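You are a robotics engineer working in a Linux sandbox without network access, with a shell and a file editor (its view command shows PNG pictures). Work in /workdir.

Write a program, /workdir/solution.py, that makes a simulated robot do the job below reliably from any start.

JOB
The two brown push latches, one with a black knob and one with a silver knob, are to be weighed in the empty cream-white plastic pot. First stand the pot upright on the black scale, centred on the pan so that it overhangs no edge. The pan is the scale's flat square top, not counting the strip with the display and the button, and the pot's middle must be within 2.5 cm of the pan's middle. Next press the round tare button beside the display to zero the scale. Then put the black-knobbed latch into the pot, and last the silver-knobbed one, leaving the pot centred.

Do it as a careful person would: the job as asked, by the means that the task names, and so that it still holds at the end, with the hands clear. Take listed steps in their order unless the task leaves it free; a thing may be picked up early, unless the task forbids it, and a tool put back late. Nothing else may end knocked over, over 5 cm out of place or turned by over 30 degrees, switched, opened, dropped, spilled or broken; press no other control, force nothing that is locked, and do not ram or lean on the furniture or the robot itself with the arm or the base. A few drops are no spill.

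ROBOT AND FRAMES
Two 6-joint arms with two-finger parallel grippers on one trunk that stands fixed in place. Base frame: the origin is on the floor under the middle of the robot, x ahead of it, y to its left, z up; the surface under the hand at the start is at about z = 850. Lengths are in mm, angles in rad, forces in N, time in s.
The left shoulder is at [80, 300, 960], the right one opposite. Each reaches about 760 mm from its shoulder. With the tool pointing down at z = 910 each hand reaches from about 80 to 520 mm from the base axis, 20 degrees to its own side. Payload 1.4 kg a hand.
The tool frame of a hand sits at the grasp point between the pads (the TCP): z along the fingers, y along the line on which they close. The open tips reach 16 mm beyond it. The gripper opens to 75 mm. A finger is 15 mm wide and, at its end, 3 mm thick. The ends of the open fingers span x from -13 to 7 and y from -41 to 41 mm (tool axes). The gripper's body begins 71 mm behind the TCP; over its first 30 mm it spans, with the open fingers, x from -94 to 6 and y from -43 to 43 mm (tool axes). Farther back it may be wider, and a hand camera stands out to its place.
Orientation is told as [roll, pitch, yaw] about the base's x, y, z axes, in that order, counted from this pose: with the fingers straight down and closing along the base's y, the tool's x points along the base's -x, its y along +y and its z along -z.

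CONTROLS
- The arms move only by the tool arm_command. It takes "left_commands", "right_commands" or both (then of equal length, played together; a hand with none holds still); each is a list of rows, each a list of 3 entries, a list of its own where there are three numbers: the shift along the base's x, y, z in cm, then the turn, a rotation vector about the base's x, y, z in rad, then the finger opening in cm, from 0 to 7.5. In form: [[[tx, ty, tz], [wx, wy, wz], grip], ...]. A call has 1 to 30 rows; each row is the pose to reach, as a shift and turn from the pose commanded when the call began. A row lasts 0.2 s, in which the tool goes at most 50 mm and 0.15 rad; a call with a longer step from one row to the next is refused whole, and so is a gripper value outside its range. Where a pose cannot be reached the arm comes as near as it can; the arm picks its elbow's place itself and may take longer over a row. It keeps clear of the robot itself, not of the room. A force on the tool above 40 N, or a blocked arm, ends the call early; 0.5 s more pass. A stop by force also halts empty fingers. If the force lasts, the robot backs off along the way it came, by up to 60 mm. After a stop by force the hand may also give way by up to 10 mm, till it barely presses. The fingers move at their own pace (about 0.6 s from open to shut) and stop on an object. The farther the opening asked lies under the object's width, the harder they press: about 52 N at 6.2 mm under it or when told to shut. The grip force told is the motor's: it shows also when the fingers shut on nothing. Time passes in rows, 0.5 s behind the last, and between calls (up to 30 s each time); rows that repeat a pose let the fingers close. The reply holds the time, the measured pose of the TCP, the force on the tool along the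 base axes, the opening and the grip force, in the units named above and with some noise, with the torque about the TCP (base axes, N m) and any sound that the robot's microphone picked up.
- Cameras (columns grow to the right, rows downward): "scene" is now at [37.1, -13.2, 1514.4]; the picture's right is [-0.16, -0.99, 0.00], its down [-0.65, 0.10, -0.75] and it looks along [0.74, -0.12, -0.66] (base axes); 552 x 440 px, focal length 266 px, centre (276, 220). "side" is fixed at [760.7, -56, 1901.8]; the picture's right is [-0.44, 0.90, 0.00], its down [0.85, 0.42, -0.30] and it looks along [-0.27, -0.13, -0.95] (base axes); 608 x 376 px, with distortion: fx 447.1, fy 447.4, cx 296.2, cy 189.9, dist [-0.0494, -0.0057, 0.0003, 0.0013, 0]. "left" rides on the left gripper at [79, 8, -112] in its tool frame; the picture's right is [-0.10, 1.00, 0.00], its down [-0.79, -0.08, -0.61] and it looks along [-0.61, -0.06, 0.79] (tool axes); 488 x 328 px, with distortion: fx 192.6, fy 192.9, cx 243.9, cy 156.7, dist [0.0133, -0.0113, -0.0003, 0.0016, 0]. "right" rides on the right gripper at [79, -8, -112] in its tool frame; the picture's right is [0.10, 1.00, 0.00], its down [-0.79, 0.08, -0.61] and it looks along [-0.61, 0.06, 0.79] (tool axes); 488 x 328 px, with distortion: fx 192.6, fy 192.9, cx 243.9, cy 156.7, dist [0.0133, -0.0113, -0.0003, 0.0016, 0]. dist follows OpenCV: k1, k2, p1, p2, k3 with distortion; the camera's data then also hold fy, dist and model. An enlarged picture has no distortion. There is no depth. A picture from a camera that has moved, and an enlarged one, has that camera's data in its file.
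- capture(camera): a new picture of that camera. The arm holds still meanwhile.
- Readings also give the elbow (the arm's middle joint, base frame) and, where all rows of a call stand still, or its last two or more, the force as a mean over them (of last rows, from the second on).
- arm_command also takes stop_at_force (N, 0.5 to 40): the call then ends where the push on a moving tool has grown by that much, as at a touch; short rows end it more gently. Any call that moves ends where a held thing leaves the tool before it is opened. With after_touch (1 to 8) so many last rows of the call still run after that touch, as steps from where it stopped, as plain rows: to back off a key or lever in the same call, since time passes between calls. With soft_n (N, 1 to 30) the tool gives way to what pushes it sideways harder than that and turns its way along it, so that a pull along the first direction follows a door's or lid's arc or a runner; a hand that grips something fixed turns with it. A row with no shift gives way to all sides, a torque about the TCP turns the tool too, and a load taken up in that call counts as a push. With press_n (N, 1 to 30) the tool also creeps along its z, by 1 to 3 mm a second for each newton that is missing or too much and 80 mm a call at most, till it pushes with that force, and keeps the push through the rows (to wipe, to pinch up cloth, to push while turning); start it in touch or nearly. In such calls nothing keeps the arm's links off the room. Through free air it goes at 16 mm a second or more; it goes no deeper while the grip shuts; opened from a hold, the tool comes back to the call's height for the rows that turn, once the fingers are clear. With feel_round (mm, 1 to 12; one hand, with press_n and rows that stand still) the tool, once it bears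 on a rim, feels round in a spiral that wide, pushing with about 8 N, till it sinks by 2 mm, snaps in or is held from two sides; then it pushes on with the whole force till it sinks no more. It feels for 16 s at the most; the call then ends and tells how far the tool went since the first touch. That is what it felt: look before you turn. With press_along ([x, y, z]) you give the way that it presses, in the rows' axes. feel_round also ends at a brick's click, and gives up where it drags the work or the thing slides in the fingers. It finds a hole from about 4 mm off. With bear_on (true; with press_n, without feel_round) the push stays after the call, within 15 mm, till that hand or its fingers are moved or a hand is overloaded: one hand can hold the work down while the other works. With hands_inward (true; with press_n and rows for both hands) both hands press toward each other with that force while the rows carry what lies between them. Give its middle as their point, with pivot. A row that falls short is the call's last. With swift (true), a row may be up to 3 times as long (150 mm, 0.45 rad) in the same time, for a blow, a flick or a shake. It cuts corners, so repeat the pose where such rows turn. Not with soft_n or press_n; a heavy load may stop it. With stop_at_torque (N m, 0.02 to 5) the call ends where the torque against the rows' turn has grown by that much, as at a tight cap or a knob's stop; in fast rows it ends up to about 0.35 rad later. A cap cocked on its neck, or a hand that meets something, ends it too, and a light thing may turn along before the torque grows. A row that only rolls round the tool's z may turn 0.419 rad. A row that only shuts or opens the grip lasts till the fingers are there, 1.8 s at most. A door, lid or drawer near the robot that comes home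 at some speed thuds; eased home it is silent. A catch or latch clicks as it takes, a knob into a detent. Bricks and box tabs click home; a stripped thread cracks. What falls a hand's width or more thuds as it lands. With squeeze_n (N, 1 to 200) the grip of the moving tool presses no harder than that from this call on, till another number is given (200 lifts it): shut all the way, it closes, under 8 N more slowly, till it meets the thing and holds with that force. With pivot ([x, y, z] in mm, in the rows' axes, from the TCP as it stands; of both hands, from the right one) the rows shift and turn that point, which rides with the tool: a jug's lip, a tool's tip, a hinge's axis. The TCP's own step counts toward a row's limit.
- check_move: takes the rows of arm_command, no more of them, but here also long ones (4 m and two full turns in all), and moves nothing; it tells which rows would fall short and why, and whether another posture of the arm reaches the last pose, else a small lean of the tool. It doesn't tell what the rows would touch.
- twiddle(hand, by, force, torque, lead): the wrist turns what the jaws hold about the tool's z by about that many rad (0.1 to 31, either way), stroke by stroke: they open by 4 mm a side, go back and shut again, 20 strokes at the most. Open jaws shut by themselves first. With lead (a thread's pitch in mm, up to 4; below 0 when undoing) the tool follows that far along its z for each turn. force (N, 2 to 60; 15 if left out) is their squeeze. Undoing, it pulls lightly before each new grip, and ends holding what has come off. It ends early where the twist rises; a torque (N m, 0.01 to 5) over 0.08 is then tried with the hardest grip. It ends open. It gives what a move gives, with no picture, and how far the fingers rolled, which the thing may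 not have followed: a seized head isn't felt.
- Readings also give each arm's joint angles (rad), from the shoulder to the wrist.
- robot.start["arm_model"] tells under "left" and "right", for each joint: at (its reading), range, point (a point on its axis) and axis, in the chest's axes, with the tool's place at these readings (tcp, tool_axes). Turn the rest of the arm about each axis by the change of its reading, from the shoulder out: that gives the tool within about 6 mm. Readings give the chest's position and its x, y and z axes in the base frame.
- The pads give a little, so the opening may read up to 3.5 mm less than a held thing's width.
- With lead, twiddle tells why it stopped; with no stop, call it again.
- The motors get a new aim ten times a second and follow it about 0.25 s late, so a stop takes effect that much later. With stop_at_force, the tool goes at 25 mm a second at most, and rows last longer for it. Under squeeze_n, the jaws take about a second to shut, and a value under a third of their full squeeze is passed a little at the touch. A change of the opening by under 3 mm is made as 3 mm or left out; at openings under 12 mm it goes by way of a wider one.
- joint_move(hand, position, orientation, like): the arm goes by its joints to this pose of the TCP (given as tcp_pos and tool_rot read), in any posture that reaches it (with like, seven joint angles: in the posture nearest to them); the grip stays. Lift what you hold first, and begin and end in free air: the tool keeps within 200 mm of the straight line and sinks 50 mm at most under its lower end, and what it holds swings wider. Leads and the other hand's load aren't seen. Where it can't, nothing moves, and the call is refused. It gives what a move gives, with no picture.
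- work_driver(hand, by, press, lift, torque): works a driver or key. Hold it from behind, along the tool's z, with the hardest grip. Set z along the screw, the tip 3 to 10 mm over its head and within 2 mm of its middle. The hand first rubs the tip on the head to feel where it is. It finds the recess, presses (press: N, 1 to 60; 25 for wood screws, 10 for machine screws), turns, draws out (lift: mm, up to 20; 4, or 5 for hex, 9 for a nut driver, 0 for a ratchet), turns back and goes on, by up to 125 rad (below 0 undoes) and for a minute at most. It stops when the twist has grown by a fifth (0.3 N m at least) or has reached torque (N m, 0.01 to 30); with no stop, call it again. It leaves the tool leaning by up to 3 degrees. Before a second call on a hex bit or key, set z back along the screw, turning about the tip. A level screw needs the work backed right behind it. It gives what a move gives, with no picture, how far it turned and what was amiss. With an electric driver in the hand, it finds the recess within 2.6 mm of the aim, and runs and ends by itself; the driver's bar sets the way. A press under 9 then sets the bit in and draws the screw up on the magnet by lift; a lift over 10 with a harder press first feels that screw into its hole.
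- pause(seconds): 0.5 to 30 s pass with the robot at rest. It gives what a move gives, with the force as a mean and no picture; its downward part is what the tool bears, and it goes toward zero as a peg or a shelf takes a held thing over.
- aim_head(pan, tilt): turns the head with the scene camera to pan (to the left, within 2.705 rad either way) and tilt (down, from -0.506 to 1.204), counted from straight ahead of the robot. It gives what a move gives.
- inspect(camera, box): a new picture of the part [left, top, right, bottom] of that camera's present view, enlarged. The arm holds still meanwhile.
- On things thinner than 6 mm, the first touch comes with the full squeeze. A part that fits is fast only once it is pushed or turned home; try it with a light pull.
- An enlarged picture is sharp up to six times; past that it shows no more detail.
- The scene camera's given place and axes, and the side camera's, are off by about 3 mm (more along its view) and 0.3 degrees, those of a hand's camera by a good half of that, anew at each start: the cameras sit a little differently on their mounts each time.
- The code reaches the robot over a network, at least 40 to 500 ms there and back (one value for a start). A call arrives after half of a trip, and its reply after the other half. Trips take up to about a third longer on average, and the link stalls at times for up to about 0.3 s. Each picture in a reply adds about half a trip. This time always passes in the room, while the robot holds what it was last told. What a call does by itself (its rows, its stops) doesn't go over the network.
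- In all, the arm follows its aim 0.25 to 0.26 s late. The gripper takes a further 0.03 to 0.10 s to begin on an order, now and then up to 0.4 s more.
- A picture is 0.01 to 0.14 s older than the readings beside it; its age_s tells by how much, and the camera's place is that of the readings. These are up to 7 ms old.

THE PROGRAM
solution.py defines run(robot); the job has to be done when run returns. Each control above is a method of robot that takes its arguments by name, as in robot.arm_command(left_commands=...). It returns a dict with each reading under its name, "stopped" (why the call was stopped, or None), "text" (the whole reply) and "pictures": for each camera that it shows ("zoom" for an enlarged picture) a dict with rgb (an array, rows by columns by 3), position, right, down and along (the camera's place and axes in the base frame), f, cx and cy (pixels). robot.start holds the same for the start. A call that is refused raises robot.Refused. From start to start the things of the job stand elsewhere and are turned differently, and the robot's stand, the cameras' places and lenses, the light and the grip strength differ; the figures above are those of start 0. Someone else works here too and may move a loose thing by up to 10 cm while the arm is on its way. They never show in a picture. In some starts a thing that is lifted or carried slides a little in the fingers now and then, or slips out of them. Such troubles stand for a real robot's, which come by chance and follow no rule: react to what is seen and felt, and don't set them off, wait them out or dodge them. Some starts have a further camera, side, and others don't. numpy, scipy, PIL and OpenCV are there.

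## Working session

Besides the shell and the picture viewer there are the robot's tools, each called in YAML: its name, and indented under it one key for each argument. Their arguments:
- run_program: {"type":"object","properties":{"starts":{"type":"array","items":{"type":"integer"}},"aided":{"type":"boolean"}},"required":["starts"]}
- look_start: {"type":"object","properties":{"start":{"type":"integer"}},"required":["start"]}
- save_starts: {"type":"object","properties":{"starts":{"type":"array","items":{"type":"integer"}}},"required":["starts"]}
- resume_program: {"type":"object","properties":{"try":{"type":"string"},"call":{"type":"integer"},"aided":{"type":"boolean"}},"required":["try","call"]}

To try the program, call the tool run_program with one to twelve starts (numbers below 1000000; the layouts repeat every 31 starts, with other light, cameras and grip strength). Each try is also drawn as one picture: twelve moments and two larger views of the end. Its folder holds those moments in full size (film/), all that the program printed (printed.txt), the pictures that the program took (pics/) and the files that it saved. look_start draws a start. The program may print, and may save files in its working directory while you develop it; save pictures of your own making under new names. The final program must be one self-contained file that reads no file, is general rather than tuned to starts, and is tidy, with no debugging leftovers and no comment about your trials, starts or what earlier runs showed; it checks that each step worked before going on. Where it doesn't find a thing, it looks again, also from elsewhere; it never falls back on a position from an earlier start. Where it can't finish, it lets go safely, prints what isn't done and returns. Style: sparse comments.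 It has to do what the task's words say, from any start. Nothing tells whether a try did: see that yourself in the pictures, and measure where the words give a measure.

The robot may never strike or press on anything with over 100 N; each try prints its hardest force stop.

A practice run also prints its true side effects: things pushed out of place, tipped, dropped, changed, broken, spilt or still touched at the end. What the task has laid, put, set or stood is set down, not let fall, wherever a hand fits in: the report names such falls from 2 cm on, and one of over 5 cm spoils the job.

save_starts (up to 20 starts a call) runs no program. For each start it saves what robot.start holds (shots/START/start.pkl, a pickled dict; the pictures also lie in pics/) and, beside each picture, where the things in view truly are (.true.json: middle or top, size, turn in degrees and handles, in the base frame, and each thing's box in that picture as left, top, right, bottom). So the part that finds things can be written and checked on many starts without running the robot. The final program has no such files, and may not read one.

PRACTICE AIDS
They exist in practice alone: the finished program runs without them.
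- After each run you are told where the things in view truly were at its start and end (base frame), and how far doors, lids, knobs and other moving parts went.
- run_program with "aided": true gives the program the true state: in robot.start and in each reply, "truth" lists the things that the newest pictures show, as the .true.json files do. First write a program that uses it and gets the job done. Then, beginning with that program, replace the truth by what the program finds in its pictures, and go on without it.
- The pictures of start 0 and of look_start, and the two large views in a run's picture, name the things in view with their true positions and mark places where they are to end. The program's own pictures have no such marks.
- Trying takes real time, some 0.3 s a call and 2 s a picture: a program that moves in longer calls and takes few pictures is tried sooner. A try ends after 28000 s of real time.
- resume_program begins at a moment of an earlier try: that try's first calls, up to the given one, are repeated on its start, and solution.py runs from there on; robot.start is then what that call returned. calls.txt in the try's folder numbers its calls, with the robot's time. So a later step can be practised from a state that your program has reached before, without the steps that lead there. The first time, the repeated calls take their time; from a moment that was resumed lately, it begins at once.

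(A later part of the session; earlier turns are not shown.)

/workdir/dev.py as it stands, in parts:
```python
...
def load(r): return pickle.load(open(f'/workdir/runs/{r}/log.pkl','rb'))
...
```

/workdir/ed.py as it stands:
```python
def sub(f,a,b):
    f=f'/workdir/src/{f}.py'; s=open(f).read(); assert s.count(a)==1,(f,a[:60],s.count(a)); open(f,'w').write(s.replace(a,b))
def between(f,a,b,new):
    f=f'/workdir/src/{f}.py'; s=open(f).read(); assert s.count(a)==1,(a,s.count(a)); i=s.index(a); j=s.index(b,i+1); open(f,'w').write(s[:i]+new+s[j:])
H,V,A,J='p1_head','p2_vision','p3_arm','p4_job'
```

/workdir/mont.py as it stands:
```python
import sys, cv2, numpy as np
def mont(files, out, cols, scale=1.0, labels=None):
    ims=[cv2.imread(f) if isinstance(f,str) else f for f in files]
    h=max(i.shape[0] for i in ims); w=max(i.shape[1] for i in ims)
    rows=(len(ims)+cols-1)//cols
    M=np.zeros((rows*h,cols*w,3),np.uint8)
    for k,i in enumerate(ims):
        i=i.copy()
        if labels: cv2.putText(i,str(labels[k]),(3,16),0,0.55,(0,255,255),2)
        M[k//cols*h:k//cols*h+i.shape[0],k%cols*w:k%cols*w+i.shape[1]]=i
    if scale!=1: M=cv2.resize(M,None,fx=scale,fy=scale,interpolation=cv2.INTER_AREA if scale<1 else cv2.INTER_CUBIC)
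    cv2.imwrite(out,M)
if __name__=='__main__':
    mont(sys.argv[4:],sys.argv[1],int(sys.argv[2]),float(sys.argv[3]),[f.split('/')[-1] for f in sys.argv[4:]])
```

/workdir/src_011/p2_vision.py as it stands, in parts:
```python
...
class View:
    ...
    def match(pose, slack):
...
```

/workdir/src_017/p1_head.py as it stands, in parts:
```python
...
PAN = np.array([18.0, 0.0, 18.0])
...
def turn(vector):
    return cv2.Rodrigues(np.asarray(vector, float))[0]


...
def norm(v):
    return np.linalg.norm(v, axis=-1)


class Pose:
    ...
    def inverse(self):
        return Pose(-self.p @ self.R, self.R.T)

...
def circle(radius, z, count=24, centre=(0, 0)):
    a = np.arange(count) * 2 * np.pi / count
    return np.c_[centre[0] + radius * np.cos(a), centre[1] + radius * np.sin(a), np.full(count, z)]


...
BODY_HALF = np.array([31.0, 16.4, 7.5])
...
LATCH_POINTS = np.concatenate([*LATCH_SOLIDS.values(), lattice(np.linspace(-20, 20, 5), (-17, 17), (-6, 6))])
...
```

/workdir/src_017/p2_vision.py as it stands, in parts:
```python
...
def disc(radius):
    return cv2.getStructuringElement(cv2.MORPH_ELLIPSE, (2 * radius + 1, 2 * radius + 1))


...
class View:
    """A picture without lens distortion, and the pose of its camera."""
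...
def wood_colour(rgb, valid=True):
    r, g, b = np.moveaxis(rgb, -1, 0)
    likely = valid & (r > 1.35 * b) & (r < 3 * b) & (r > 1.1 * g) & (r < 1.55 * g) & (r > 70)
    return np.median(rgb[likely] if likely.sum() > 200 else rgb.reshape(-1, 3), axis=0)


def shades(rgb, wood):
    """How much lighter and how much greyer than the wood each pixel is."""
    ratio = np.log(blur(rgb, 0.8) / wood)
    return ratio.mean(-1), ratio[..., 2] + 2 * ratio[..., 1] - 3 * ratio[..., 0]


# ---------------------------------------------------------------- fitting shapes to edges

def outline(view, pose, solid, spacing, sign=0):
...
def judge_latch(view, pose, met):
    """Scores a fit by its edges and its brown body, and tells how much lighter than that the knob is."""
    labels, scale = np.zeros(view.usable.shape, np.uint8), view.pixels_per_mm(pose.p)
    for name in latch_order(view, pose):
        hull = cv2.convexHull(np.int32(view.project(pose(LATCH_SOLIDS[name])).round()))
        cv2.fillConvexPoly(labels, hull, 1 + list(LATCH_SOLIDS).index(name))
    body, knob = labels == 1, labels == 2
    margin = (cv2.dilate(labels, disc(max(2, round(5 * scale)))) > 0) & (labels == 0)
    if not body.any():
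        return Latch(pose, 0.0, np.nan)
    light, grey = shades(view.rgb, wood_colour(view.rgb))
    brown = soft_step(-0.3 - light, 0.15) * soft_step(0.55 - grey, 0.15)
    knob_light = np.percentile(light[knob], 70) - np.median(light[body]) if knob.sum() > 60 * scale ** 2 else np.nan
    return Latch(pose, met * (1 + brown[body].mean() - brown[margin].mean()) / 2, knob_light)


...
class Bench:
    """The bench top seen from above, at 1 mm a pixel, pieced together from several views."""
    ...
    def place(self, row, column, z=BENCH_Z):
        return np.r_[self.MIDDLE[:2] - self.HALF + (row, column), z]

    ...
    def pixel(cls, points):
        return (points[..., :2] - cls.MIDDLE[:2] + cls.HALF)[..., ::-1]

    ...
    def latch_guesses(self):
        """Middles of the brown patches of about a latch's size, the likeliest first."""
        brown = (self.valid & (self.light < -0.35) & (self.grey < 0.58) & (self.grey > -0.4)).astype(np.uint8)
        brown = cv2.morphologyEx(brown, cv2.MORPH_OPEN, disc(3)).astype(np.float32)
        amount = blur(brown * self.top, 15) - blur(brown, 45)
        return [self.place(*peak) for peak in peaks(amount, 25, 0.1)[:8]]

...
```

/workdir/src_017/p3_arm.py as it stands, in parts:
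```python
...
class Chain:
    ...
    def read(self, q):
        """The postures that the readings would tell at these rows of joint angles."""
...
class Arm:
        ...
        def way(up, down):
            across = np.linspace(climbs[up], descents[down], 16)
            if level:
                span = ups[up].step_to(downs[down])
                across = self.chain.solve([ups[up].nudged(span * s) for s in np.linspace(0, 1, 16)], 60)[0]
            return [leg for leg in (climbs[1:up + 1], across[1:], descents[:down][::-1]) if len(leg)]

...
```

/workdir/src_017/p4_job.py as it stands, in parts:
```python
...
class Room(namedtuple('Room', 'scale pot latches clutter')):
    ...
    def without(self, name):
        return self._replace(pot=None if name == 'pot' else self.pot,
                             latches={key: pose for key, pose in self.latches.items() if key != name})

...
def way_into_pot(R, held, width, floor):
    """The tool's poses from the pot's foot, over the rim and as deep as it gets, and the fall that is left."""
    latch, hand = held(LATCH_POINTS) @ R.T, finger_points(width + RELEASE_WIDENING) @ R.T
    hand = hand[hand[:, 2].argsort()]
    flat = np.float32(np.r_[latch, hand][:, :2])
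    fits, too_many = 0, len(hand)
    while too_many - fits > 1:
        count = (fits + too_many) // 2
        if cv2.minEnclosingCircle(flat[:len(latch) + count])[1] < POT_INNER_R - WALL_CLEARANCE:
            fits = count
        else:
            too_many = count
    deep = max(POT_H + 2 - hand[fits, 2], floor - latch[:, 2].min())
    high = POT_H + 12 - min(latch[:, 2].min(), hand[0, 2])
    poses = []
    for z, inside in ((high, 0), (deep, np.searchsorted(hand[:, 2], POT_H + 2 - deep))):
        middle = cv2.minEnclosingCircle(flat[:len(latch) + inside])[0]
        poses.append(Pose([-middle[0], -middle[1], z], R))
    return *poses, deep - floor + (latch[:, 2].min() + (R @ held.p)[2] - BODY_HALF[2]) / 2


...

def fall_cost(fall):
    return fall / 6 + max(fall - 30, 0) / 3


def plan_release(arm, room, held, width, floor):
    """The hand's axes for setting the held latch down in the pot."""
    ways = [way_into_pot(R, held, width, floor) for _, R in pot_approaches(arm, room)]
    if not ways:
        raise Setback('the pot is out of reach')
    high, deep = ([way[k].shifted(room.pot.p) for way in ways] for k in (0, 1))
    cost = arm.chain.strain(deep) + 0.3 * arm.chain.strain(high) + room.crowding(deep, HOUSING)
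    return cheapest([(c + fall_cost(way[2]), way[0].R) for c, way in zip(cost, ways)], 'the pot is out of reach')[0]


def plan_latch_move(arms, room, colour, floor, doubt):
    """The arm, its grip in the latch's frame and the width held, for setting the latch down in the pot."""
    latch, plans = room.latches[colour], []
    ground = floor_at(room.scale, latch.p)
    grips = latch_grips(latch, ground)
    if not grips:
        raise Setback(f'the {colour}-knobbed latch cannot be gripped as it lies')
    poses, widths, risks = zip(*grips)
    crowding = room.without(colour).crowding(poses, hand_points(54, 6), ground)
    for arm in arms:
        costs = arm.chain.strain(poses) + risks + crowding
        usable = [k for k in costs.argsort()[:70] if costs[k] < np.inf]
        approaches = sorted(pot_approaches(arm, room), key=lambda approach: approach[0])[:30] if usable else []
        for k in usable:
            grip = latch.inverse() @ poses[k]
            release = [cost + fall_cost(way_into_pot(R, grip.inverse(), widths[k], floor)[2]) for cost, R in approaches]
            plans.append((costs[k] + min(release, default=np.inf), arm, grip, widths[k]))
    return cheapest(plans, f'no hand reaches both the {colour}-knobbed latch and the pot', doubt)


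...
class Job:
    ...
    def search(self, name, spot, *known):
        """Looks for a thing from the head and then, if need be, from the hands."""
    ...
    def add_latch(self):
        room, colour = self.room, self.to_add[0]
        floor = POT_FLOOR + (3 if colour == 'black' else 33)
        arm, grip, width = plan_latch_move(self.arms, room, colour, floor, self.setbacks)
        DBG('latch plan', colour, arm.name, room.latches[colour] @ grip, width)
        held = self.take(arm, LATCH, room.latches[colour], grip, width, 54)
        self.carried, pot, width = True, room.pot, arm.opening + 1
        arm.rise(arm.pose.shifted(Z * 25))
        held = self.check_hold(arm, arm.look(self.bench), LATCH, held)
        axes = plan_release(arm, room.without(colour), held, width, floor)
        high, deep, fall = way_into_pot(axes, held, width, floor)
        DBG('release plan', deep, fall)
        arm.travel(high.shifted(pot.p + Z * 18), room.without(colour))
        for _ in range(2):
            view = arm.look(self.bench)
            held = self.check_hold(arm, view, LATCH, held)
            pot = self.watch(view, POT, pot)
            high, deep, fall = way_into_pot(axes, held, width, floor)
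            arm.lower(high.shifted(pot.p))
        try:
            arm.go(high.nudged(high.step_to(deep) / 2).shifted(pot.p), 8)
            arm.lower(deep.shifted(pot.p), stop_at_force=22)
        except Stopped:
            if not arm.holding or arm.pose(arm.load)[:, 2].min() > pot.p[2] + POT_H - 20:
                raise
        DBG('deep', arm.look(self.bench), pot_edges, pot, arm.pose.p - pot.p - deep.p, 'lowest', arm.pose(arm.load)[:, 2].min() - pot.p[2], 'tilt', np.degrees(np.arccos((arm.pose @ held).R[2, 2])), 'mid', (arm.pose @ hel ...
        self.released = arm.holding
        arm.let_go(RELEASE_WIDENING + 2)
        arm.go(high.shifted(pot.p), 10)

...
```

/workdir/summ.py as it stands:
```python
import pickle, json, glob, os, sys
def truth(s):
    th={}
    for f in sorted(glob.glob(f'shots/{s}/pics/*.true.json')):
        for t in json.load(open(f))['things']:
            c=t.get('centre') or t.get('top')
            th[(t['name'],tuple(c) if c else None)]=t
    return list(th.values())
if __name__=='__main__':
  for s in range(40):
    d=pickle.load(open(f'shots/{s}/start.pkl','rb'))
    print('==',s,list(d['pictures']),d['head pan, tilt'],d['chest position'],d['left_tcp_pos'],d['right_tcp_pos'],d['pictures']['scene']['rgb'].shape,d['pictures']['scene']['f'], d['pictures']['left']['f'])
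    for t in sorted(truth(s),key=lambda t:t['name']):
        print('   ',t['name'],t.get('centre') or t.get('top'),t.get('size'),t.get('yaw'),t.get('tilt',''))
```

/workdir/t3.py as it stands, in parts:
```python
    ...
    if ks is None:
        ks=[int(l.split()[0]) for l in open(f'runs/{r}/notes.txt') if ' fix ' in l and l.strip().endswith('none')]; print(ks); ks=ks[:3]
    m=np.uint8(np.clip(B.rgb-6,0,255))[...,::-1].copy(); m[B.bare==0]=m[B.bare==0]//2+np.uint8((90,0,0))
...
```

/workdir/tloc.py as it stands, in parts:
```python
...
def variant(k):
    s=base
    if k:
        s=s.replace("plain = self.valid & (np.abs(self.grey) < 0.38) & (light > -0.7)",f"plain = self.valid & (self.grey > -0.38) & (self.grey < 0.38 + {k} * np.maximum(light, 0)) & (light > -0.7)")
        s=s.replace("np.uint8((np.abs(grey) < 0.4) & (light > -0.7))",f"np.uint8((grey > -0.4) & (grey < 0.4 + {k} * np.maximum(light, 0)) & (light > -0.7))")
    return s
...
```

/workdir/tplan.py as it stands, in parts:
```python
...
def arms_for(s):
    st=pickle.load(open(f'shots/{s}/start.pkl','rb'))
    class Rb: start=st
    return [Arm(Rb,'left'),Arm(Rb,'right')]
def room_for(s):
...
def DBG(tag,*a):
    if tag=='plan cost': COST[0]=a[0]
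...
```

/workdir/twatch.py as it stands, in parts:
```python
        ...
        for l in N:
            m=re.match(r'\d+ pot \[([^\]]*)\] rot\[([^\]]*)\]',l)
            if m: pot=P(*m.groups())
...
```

```bash
cd /workdir && python - <<'E'
from ed import *
sub(V,"""# ---------------------------------------------------------------- fitting shapes to edges
""","""def wooden(light, grey):
    \"\"\"Where the shades are those of wood; glare makes it lighter and greyer together.\"\"\"
    return (light > -0.7) & (grey > -0.4) & (grey < 0.39 + 1.2 * np.maximum(light, 0))


# ---------------------------------------------------------------- fitting shapes to edges
""")
sub(V,"plain = self.valid & (np.abs(self.grey) < 0.38) & (light > -0.7)","plain = self.valid & wooden(light, self.grey)")
sub(V,"""        light, grey = shades(view.rgb, wood_colour(view.rgb))
        wood = cv2.morphologyEx(np.uint8((np.abs(grey) < 0.4) & (light > -0.7)), cv2.MORPH_CLOSE, disc(3))
""","""        wood = cv2.morphologyEx(np.uint8(wooden(*shades(view.rgb, wood_colour(view.rgb)))), cv2.MORPH_CLOSE, disc(3))
""")
E
cat ttop.py; ls runs/017_start86 | grep -v jpg; cat > t4.py <<'E'
from dev import *
import re
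rows=[]; tiles=[]
for d in sorted(glob.glob('runs/01[2347]_*')):
    N=open(d+'/notes.txt').read().split('\n'); held=None
    for i,l in enumerate(N):
        m=re.match(r'\d+ held latch \[([^\]]*)\] (?:rot\[([^\]]*)\])?',l)
        if m and m.group(2): held=turn(np.radians(np.array(m.group(2).split(),float)))
        elif m: held=None
        if re.match(r'\d+ deep',l):
            k=[int(x.split()[0]) for x in N[i:] if re.match(r'\d+ pot \[',x)][0]
            low=float(re.search(r'lowest (\S+)',l).group(1))
            if held is None: break
            rows.append((np.degrees(np.arcsin(held[2,0])),np.degrees(np.arcsin(held[2,1])),low,f'{d}/d{k:03d}_pot.jpg')); break
for a,b,low,f in sorted(rows):
    im=cv2.imread(f); h,w=im.shape[:2]; im=cv2.resize(im[int(h*.12):int(h*.62),int(w*.28):int(w*.72)],(140,128),interpolation=cv2.INTER_AREA)
    cv2.putText(im,'%.0f/%.0f l%.0f'%(a,b,low),(2,124),0,0.5,(0,0,255),1); tiles.append(im)
tiles+=[0*tiles[0]]*(-len(tiles)%11)
cv2.imwrite('v/a.png',np.vstack([np.hstack(tiles[k:k+11]) for k in range(0,len(tiles),11)]))
E
python t4.py
```

```text
from dev import *
F=pickle.load(open('/tmp/first.pkl','rb')); tops=[]
for r in sys.argv[1:]:
    B=Bench([View(p) for k,p in F[r][5:9]])
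    im=np.uint8(np.clip(B.rgb,0,255))[...,::-1].copy(); im[B.top==0]//=3
    for g in B.latch_guesses(): cv2.circle(im,tuple(np.int32(B.pixel(g))),30,(0,255,0),2)
    tops.append(cv2.resize(im,None,fx=.45,fy=.45)[::-1,::-1])
cv2.imwrite('v/a.png',np.vstack([np.hstack(tops[k:k+3]) for k in range(0,len(tops),3)]))
calls.txt
film
film.png
log.pkl
notes.txt
pics
printed.txt
solution.py
```

View /workdir/v/a.png

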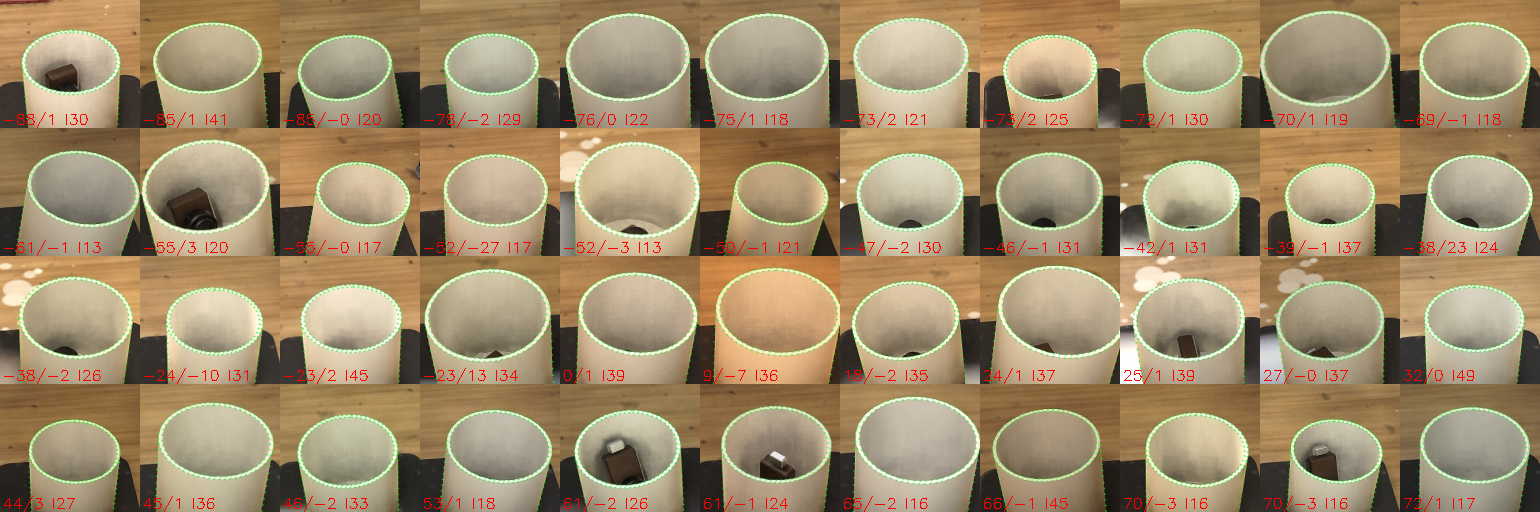

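```bash
cd /workdir && export OMP_NUM_THREADS=1 && cat > t5.py <<'E'
from tplan import *
out=[]
for s in range(int(sys.argv[1]),31,2):
    A=arms_for(s); room=room_for(s); room=room._replace(pot=Pose(room.scale(PAN))); o='%d:'%s
    for c,fl in (('black',8),('silver',38)):
        arm,grip,w=plan_latch_move(A,room,c,fl,0); h=grip.inverse()
        _,d,f=way_into_pot(plan_release(arm,room.without(c),h,w,fl),h,w,fl); L=d@h
        o+=' %s%.0f t%.0f l%.0f'%(c[0],w,abs(np.degrees(np.arcsin(L.R[2,0]))),L(LATCH_POINTS)[:,2].min()-5); room=room.without(c)
    out.append(o)
print(' | '.join(out))
E
(python t5.py 0 & python t5.py 1; wait); python - <<'E'
from ed import *
sub(J,'''    """The tool's poses from the pot's foot, over the rim and as deep as it gets, and the fall that is left."""''',
'''    """The tool's poses from the pot's foot, over the rim and as deep as it gets, and the cost of letting go there."""''')
sub(J,"""    return *poses, deep - floor + (latch[:, 2].min() + (R @ held.p)[2] - BODY_HALF[2]) / 2
""","""    fall = deep - floor + (latch[:, 2].min() + (R @ held.p)[2] - BODY_HALF[2]) / 2
    on_end = max(abs(R[2] @ held.R[:, 0]) - 0.75, 0)
    return *poses, fall / 6 + max(fall - 30, 0) / 3 + 16 * on_end
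""")
sub(J,"""def fall_cost(fall):
    return fall / 6 + max(fall - 30, 0) / 3


""","")
sub(J,"c + fall_cost(way[2])","c + way[2]")
sub(J,"cost + fall_cost(way_into_pot(R, grip.inverse(), widths[k], floor)[2])","cost + way_into_pot(R, grip.inverse(), widths[k], floor)[2]")
sub(J,"""        high, deep, fall = way_into_pot(axes, held, width, floor)
        DBG('release plan', deep, fall)""","""        high, deep, _ = way_into_pot(axes, held, width, floor)
        DBG('release plan', deep)""")
sub(J,"            high, deep, fall = way_into_pot(axes, held, width, floor)","            high, deep, _ = way_into_pot(axes, held, width, floor)")
E
echo; (python t5.py 0 & python t5.py 1; wait)
```

```text
0: b25 t22 l21 s33 t20 l41 | 2: b33 t45 l25 s25 t9 l33 | 4: b33 t40 l25 s33 t30 l37 | 6: b25 t20 l42 s33 t25 l48 | 8: b33 t45 l33 s33 t10 l50 | 10: b25 t45 l22 s33 t15 l44 | 12: b33 t55 l13 s25 t7 l33 | 14: b33 t35 l38 s33 t8 l53 | 16: b33 t50 l19 s25 t0 l33 | 18: b33 t60 l38 s33 t23 l56 | 20: b33 t75 l13 s25 t5 l43 | 22: b33 t70 l10 s33 t35 l33 | 24: b33 t70 l18 s25 t7 l33 | 26: b33 t50 l25 s25 t9 l33 | 28: b33 t90 l26 s25 t16 l51 | 30: b33 t70 l27 s33 t23 l56
1: b33 t65 l15 s33 t60 l33 | 3: b33 t65 l16 s33 t5 l49 | 5: b33 t70 l10 s25 t7 l33 | 7: b33 t55 l13 s25 t21 l33 | 9: b33 t25 l38 s33 t40 l33 | 11: b33 t35 l26 s25 t5 l33 | 13: b25 t18 l22 s33 t35 l33 | 15: b33 t45 l13 s33 t25 l33 | 17: b33 t50 l25 s25 t7 l33 | 19: b33 t65 l16 s33 t10 l43 | 21: b25 t14 l29 s33 t20 l40 | 23: b25 t22 l31 s25 t16 l37 | 25: b33 t35 l32 s33 t70 l33 | 27: b33 t60 l30 s25 t9 l33 | 29: b33 t85 l38 s33 t38 l58

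0: b25 t22 l21 s33 t20 l41 | 2: b33 t45 l25 s25 t9 l33 | 4: b33 t40 l25 s33 t30 l37 | 6: b25 t20 l42 s33 t25 l48 | 8: b33 t45 l33 s33 t10 l50 | 10: b25 t45 l22 s33 t15 l44 | 12: b33 t45 l19 s25 t7 l33 | 14: b33 t35 l38 s33 t8 l53 | 16: b33 t50 l19 s25 t0 l33 | 18: b33 t60 l38 s33 t23 l56 | 20: b33 t55 l20 s25 t5 l43 | 22: b33 t50 l25 s33 t35 l33 | 24: b33 t50 l19 s25 t7 l33 | 26: b33 t50 l25 s25 t9 l33 | 28: b33 t70 l27 s25 t16 l51 | 30: b33 t70 l27 s33 t23 l56
1: b33 t55 l20 s33 t45 l35 | 3: b33 t55 l20 s33 t5 l49 | 5: b33 t50 l19 s25 t7 l33 | 7: b33 t50 l12 s25 t21 l33 | 9: b33 t25 l38 s33 t40 l33 | 11: b33 t35 l26 s25 t5 l33 | 13: b25 t18 l22 s33 t35 l33 | 15: b33 t45 l13 s33 t25 l33 | 17: b33 t50 l25 s25 t7 l33 | 19: b33 t55 l20 s33 t10 l43 | 21: b25 t14 l29 s33 t20 l40 | 23: b25 t22 l31 s25 t16 l37 | 25: b33 t35 l32 s33 t49 l37 | 27: b33 t15 l44 s25 t9 l33 | 29: b33 t85 l37 s33 t38 l58
```

```bash
cd /workdir && export OMP_NUM_THREADS=1 && cat > t6.py <<'E'
from dev import *
import re
tops=[]; out=[]
for d in sorted(glob.glob('runs/01[1237]_*'))[int(sys.argv[1])::2]:
    r=d[5:]; st,L=load(r); idx=[i for i,(n,kw,o) in enumerate(L) if n=='capture' and kw['camera']=='scene'][1]
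    B=Bench([View(list(o['pictures'].values())[0]) for n,kw,o in L[idx:idx+4]])
    lat=[np.array(m.group(1).split(),float) for m in re.finditer(r'\d+ latch \[([^\]]*)\] rot\S.* 0\.[5-9]\d ',open(d+'/notes.txt').read())][:2]
    G=B.latch_guesses(); rank=[min([k for k,g in enumerate(G) if norm((g-p)[:2])<30],default=-1) for p in lat]
    col=B.top[:,int(B.pixel(np.array([0,-200.,0]))[0])]; x0=B.place(col.argmax(),0)[0]
    out.append('%s:x%d n%d r%s'%(r[9:],x0,len(G),''.join(map(str,rank))))
    if r[9:] in('44','113','86','49','41','80','68','91'):
        im=np.uint8(np.clip(B.rgb,0,255))[...,::-1].copy(); im[B.top==0]//=3
        for g in G: cv2.circle(im,tuple(np.int32(B.pixel(g))),30,(0,255,0),2)
        cv2.imwrite(f'/tmp/top_{r[9:]}.png',cv2.resize(im,None,fx=.33,fy=.33,interpolation=cv2.INTER_AREA)[::-1,::-1])
print(' '.join(out))
E
rm -f /tmp/top_*; (python t6.py 0 & python t6.py 1; wait); python mont.py v/a.png 4 1 /tmp/top_*.png
```

```text
42:x392 n4 r01 44:x300 n6 r00 48:x300 n6 r11 50:x348 n5 r12 55:x344 n6 r01 61:x436 n4 r01 63:x305 n6 r01 65:x348 n5 r01 67:x350 n5 r01 69:x348 n5 r01 71:x392 n6 r01 92:x440 n6 r01 73:x392 n5 r01 76:x396 n5 r02 78:x296 n6 r02 80:x351 n5 r01 82:x344 n5 r01 96:x348 n5 r01 113:x344 n5 r13 84:x298 n6 r03 86:x352 n5 r01 88:x348 n6 r01 90:x344 n6 r01 93:x299 n4 r01
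41:x299 n5 r01 43:x348 n6 r01 45:x396 n5 r12 49:x352 n5 r00 52:x348 n5 r01 57:x348 n6 r01 62:x300 n5 r01 64:x340 n5 r01 66:x348 n5 r01 68:x345 n5 r12 70:x400 n5 r01 75:x298 n6 r01 72:x304 n5 r01 74:x344 n5 r01 77:x300 n7 r01 79:x304 n5 r01 81:x348 n5 r01 83:x348 n6 r01 100:x352 n5 r01 123:x444 n6 r10 85:x348 n5 r12 87:x352 n6 r01 89:x348 n5 r01 91:x442 n4 r02
```

View /workdir/v/a.png

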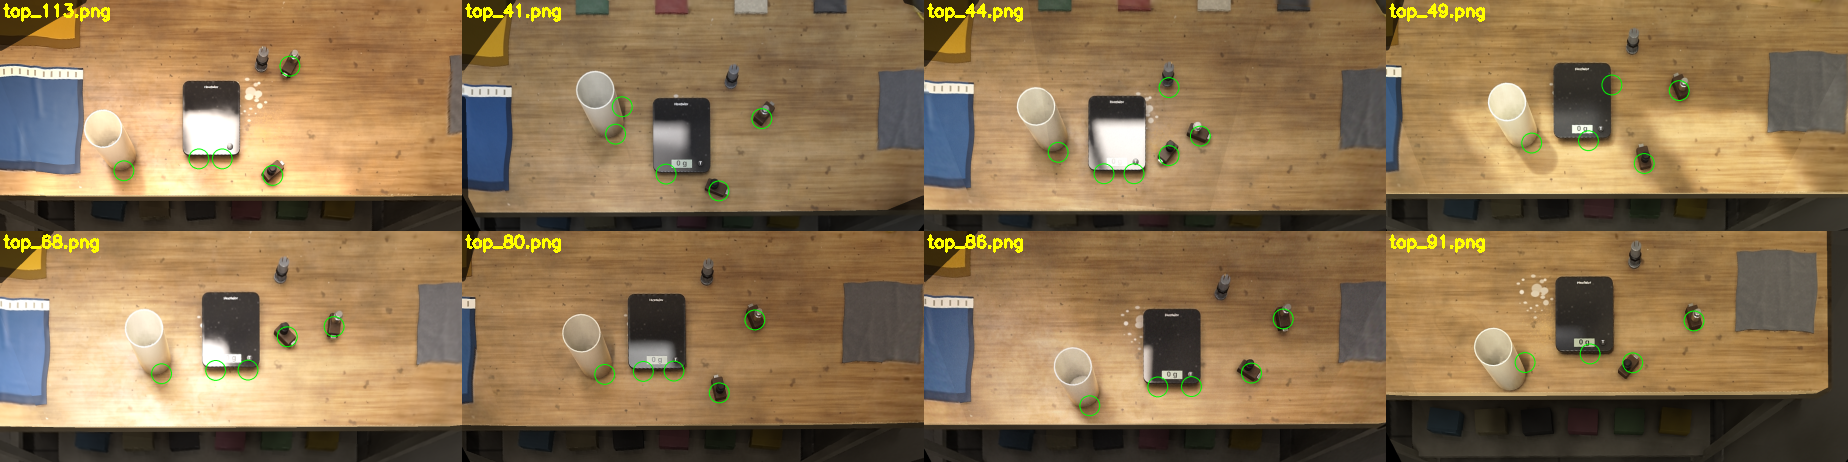

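```bash
cd /workdir && ls && wc -l src/*.py
```

```text
bl.py
bl2.py
bl3.py
bl4.py
bl5.py
build.py
dev.py
ed.py
geo.py
holds.py
hook_drop.py
hook_slide.py
ins0.py
kin.py
lset.py
lstat.py
mont.py
nt.sh
pics
reg0.py
reg1.py
reg2.py
rep.py
runs
shots
solution.py
src
src_010
src_011
src_012
src_013
src_017
src_old007
start0
summ.py
t1.py
t10.py
t11.py
t2.py
t3.py
t4.py
t5.py
t6.py
t7.py
t8.py
t9.py
tfind.py
theld.py
theld2.py
tloc.py
tmodel.py
tplan.py
ttop.py
tv.py
twatch.py
v
   60 src/dbg.py
  145 src/p1_head.py
  478 src/p2_vision.py
  253 src/p3_arm.py
  518 src/p4_job.py
 1454 total
```

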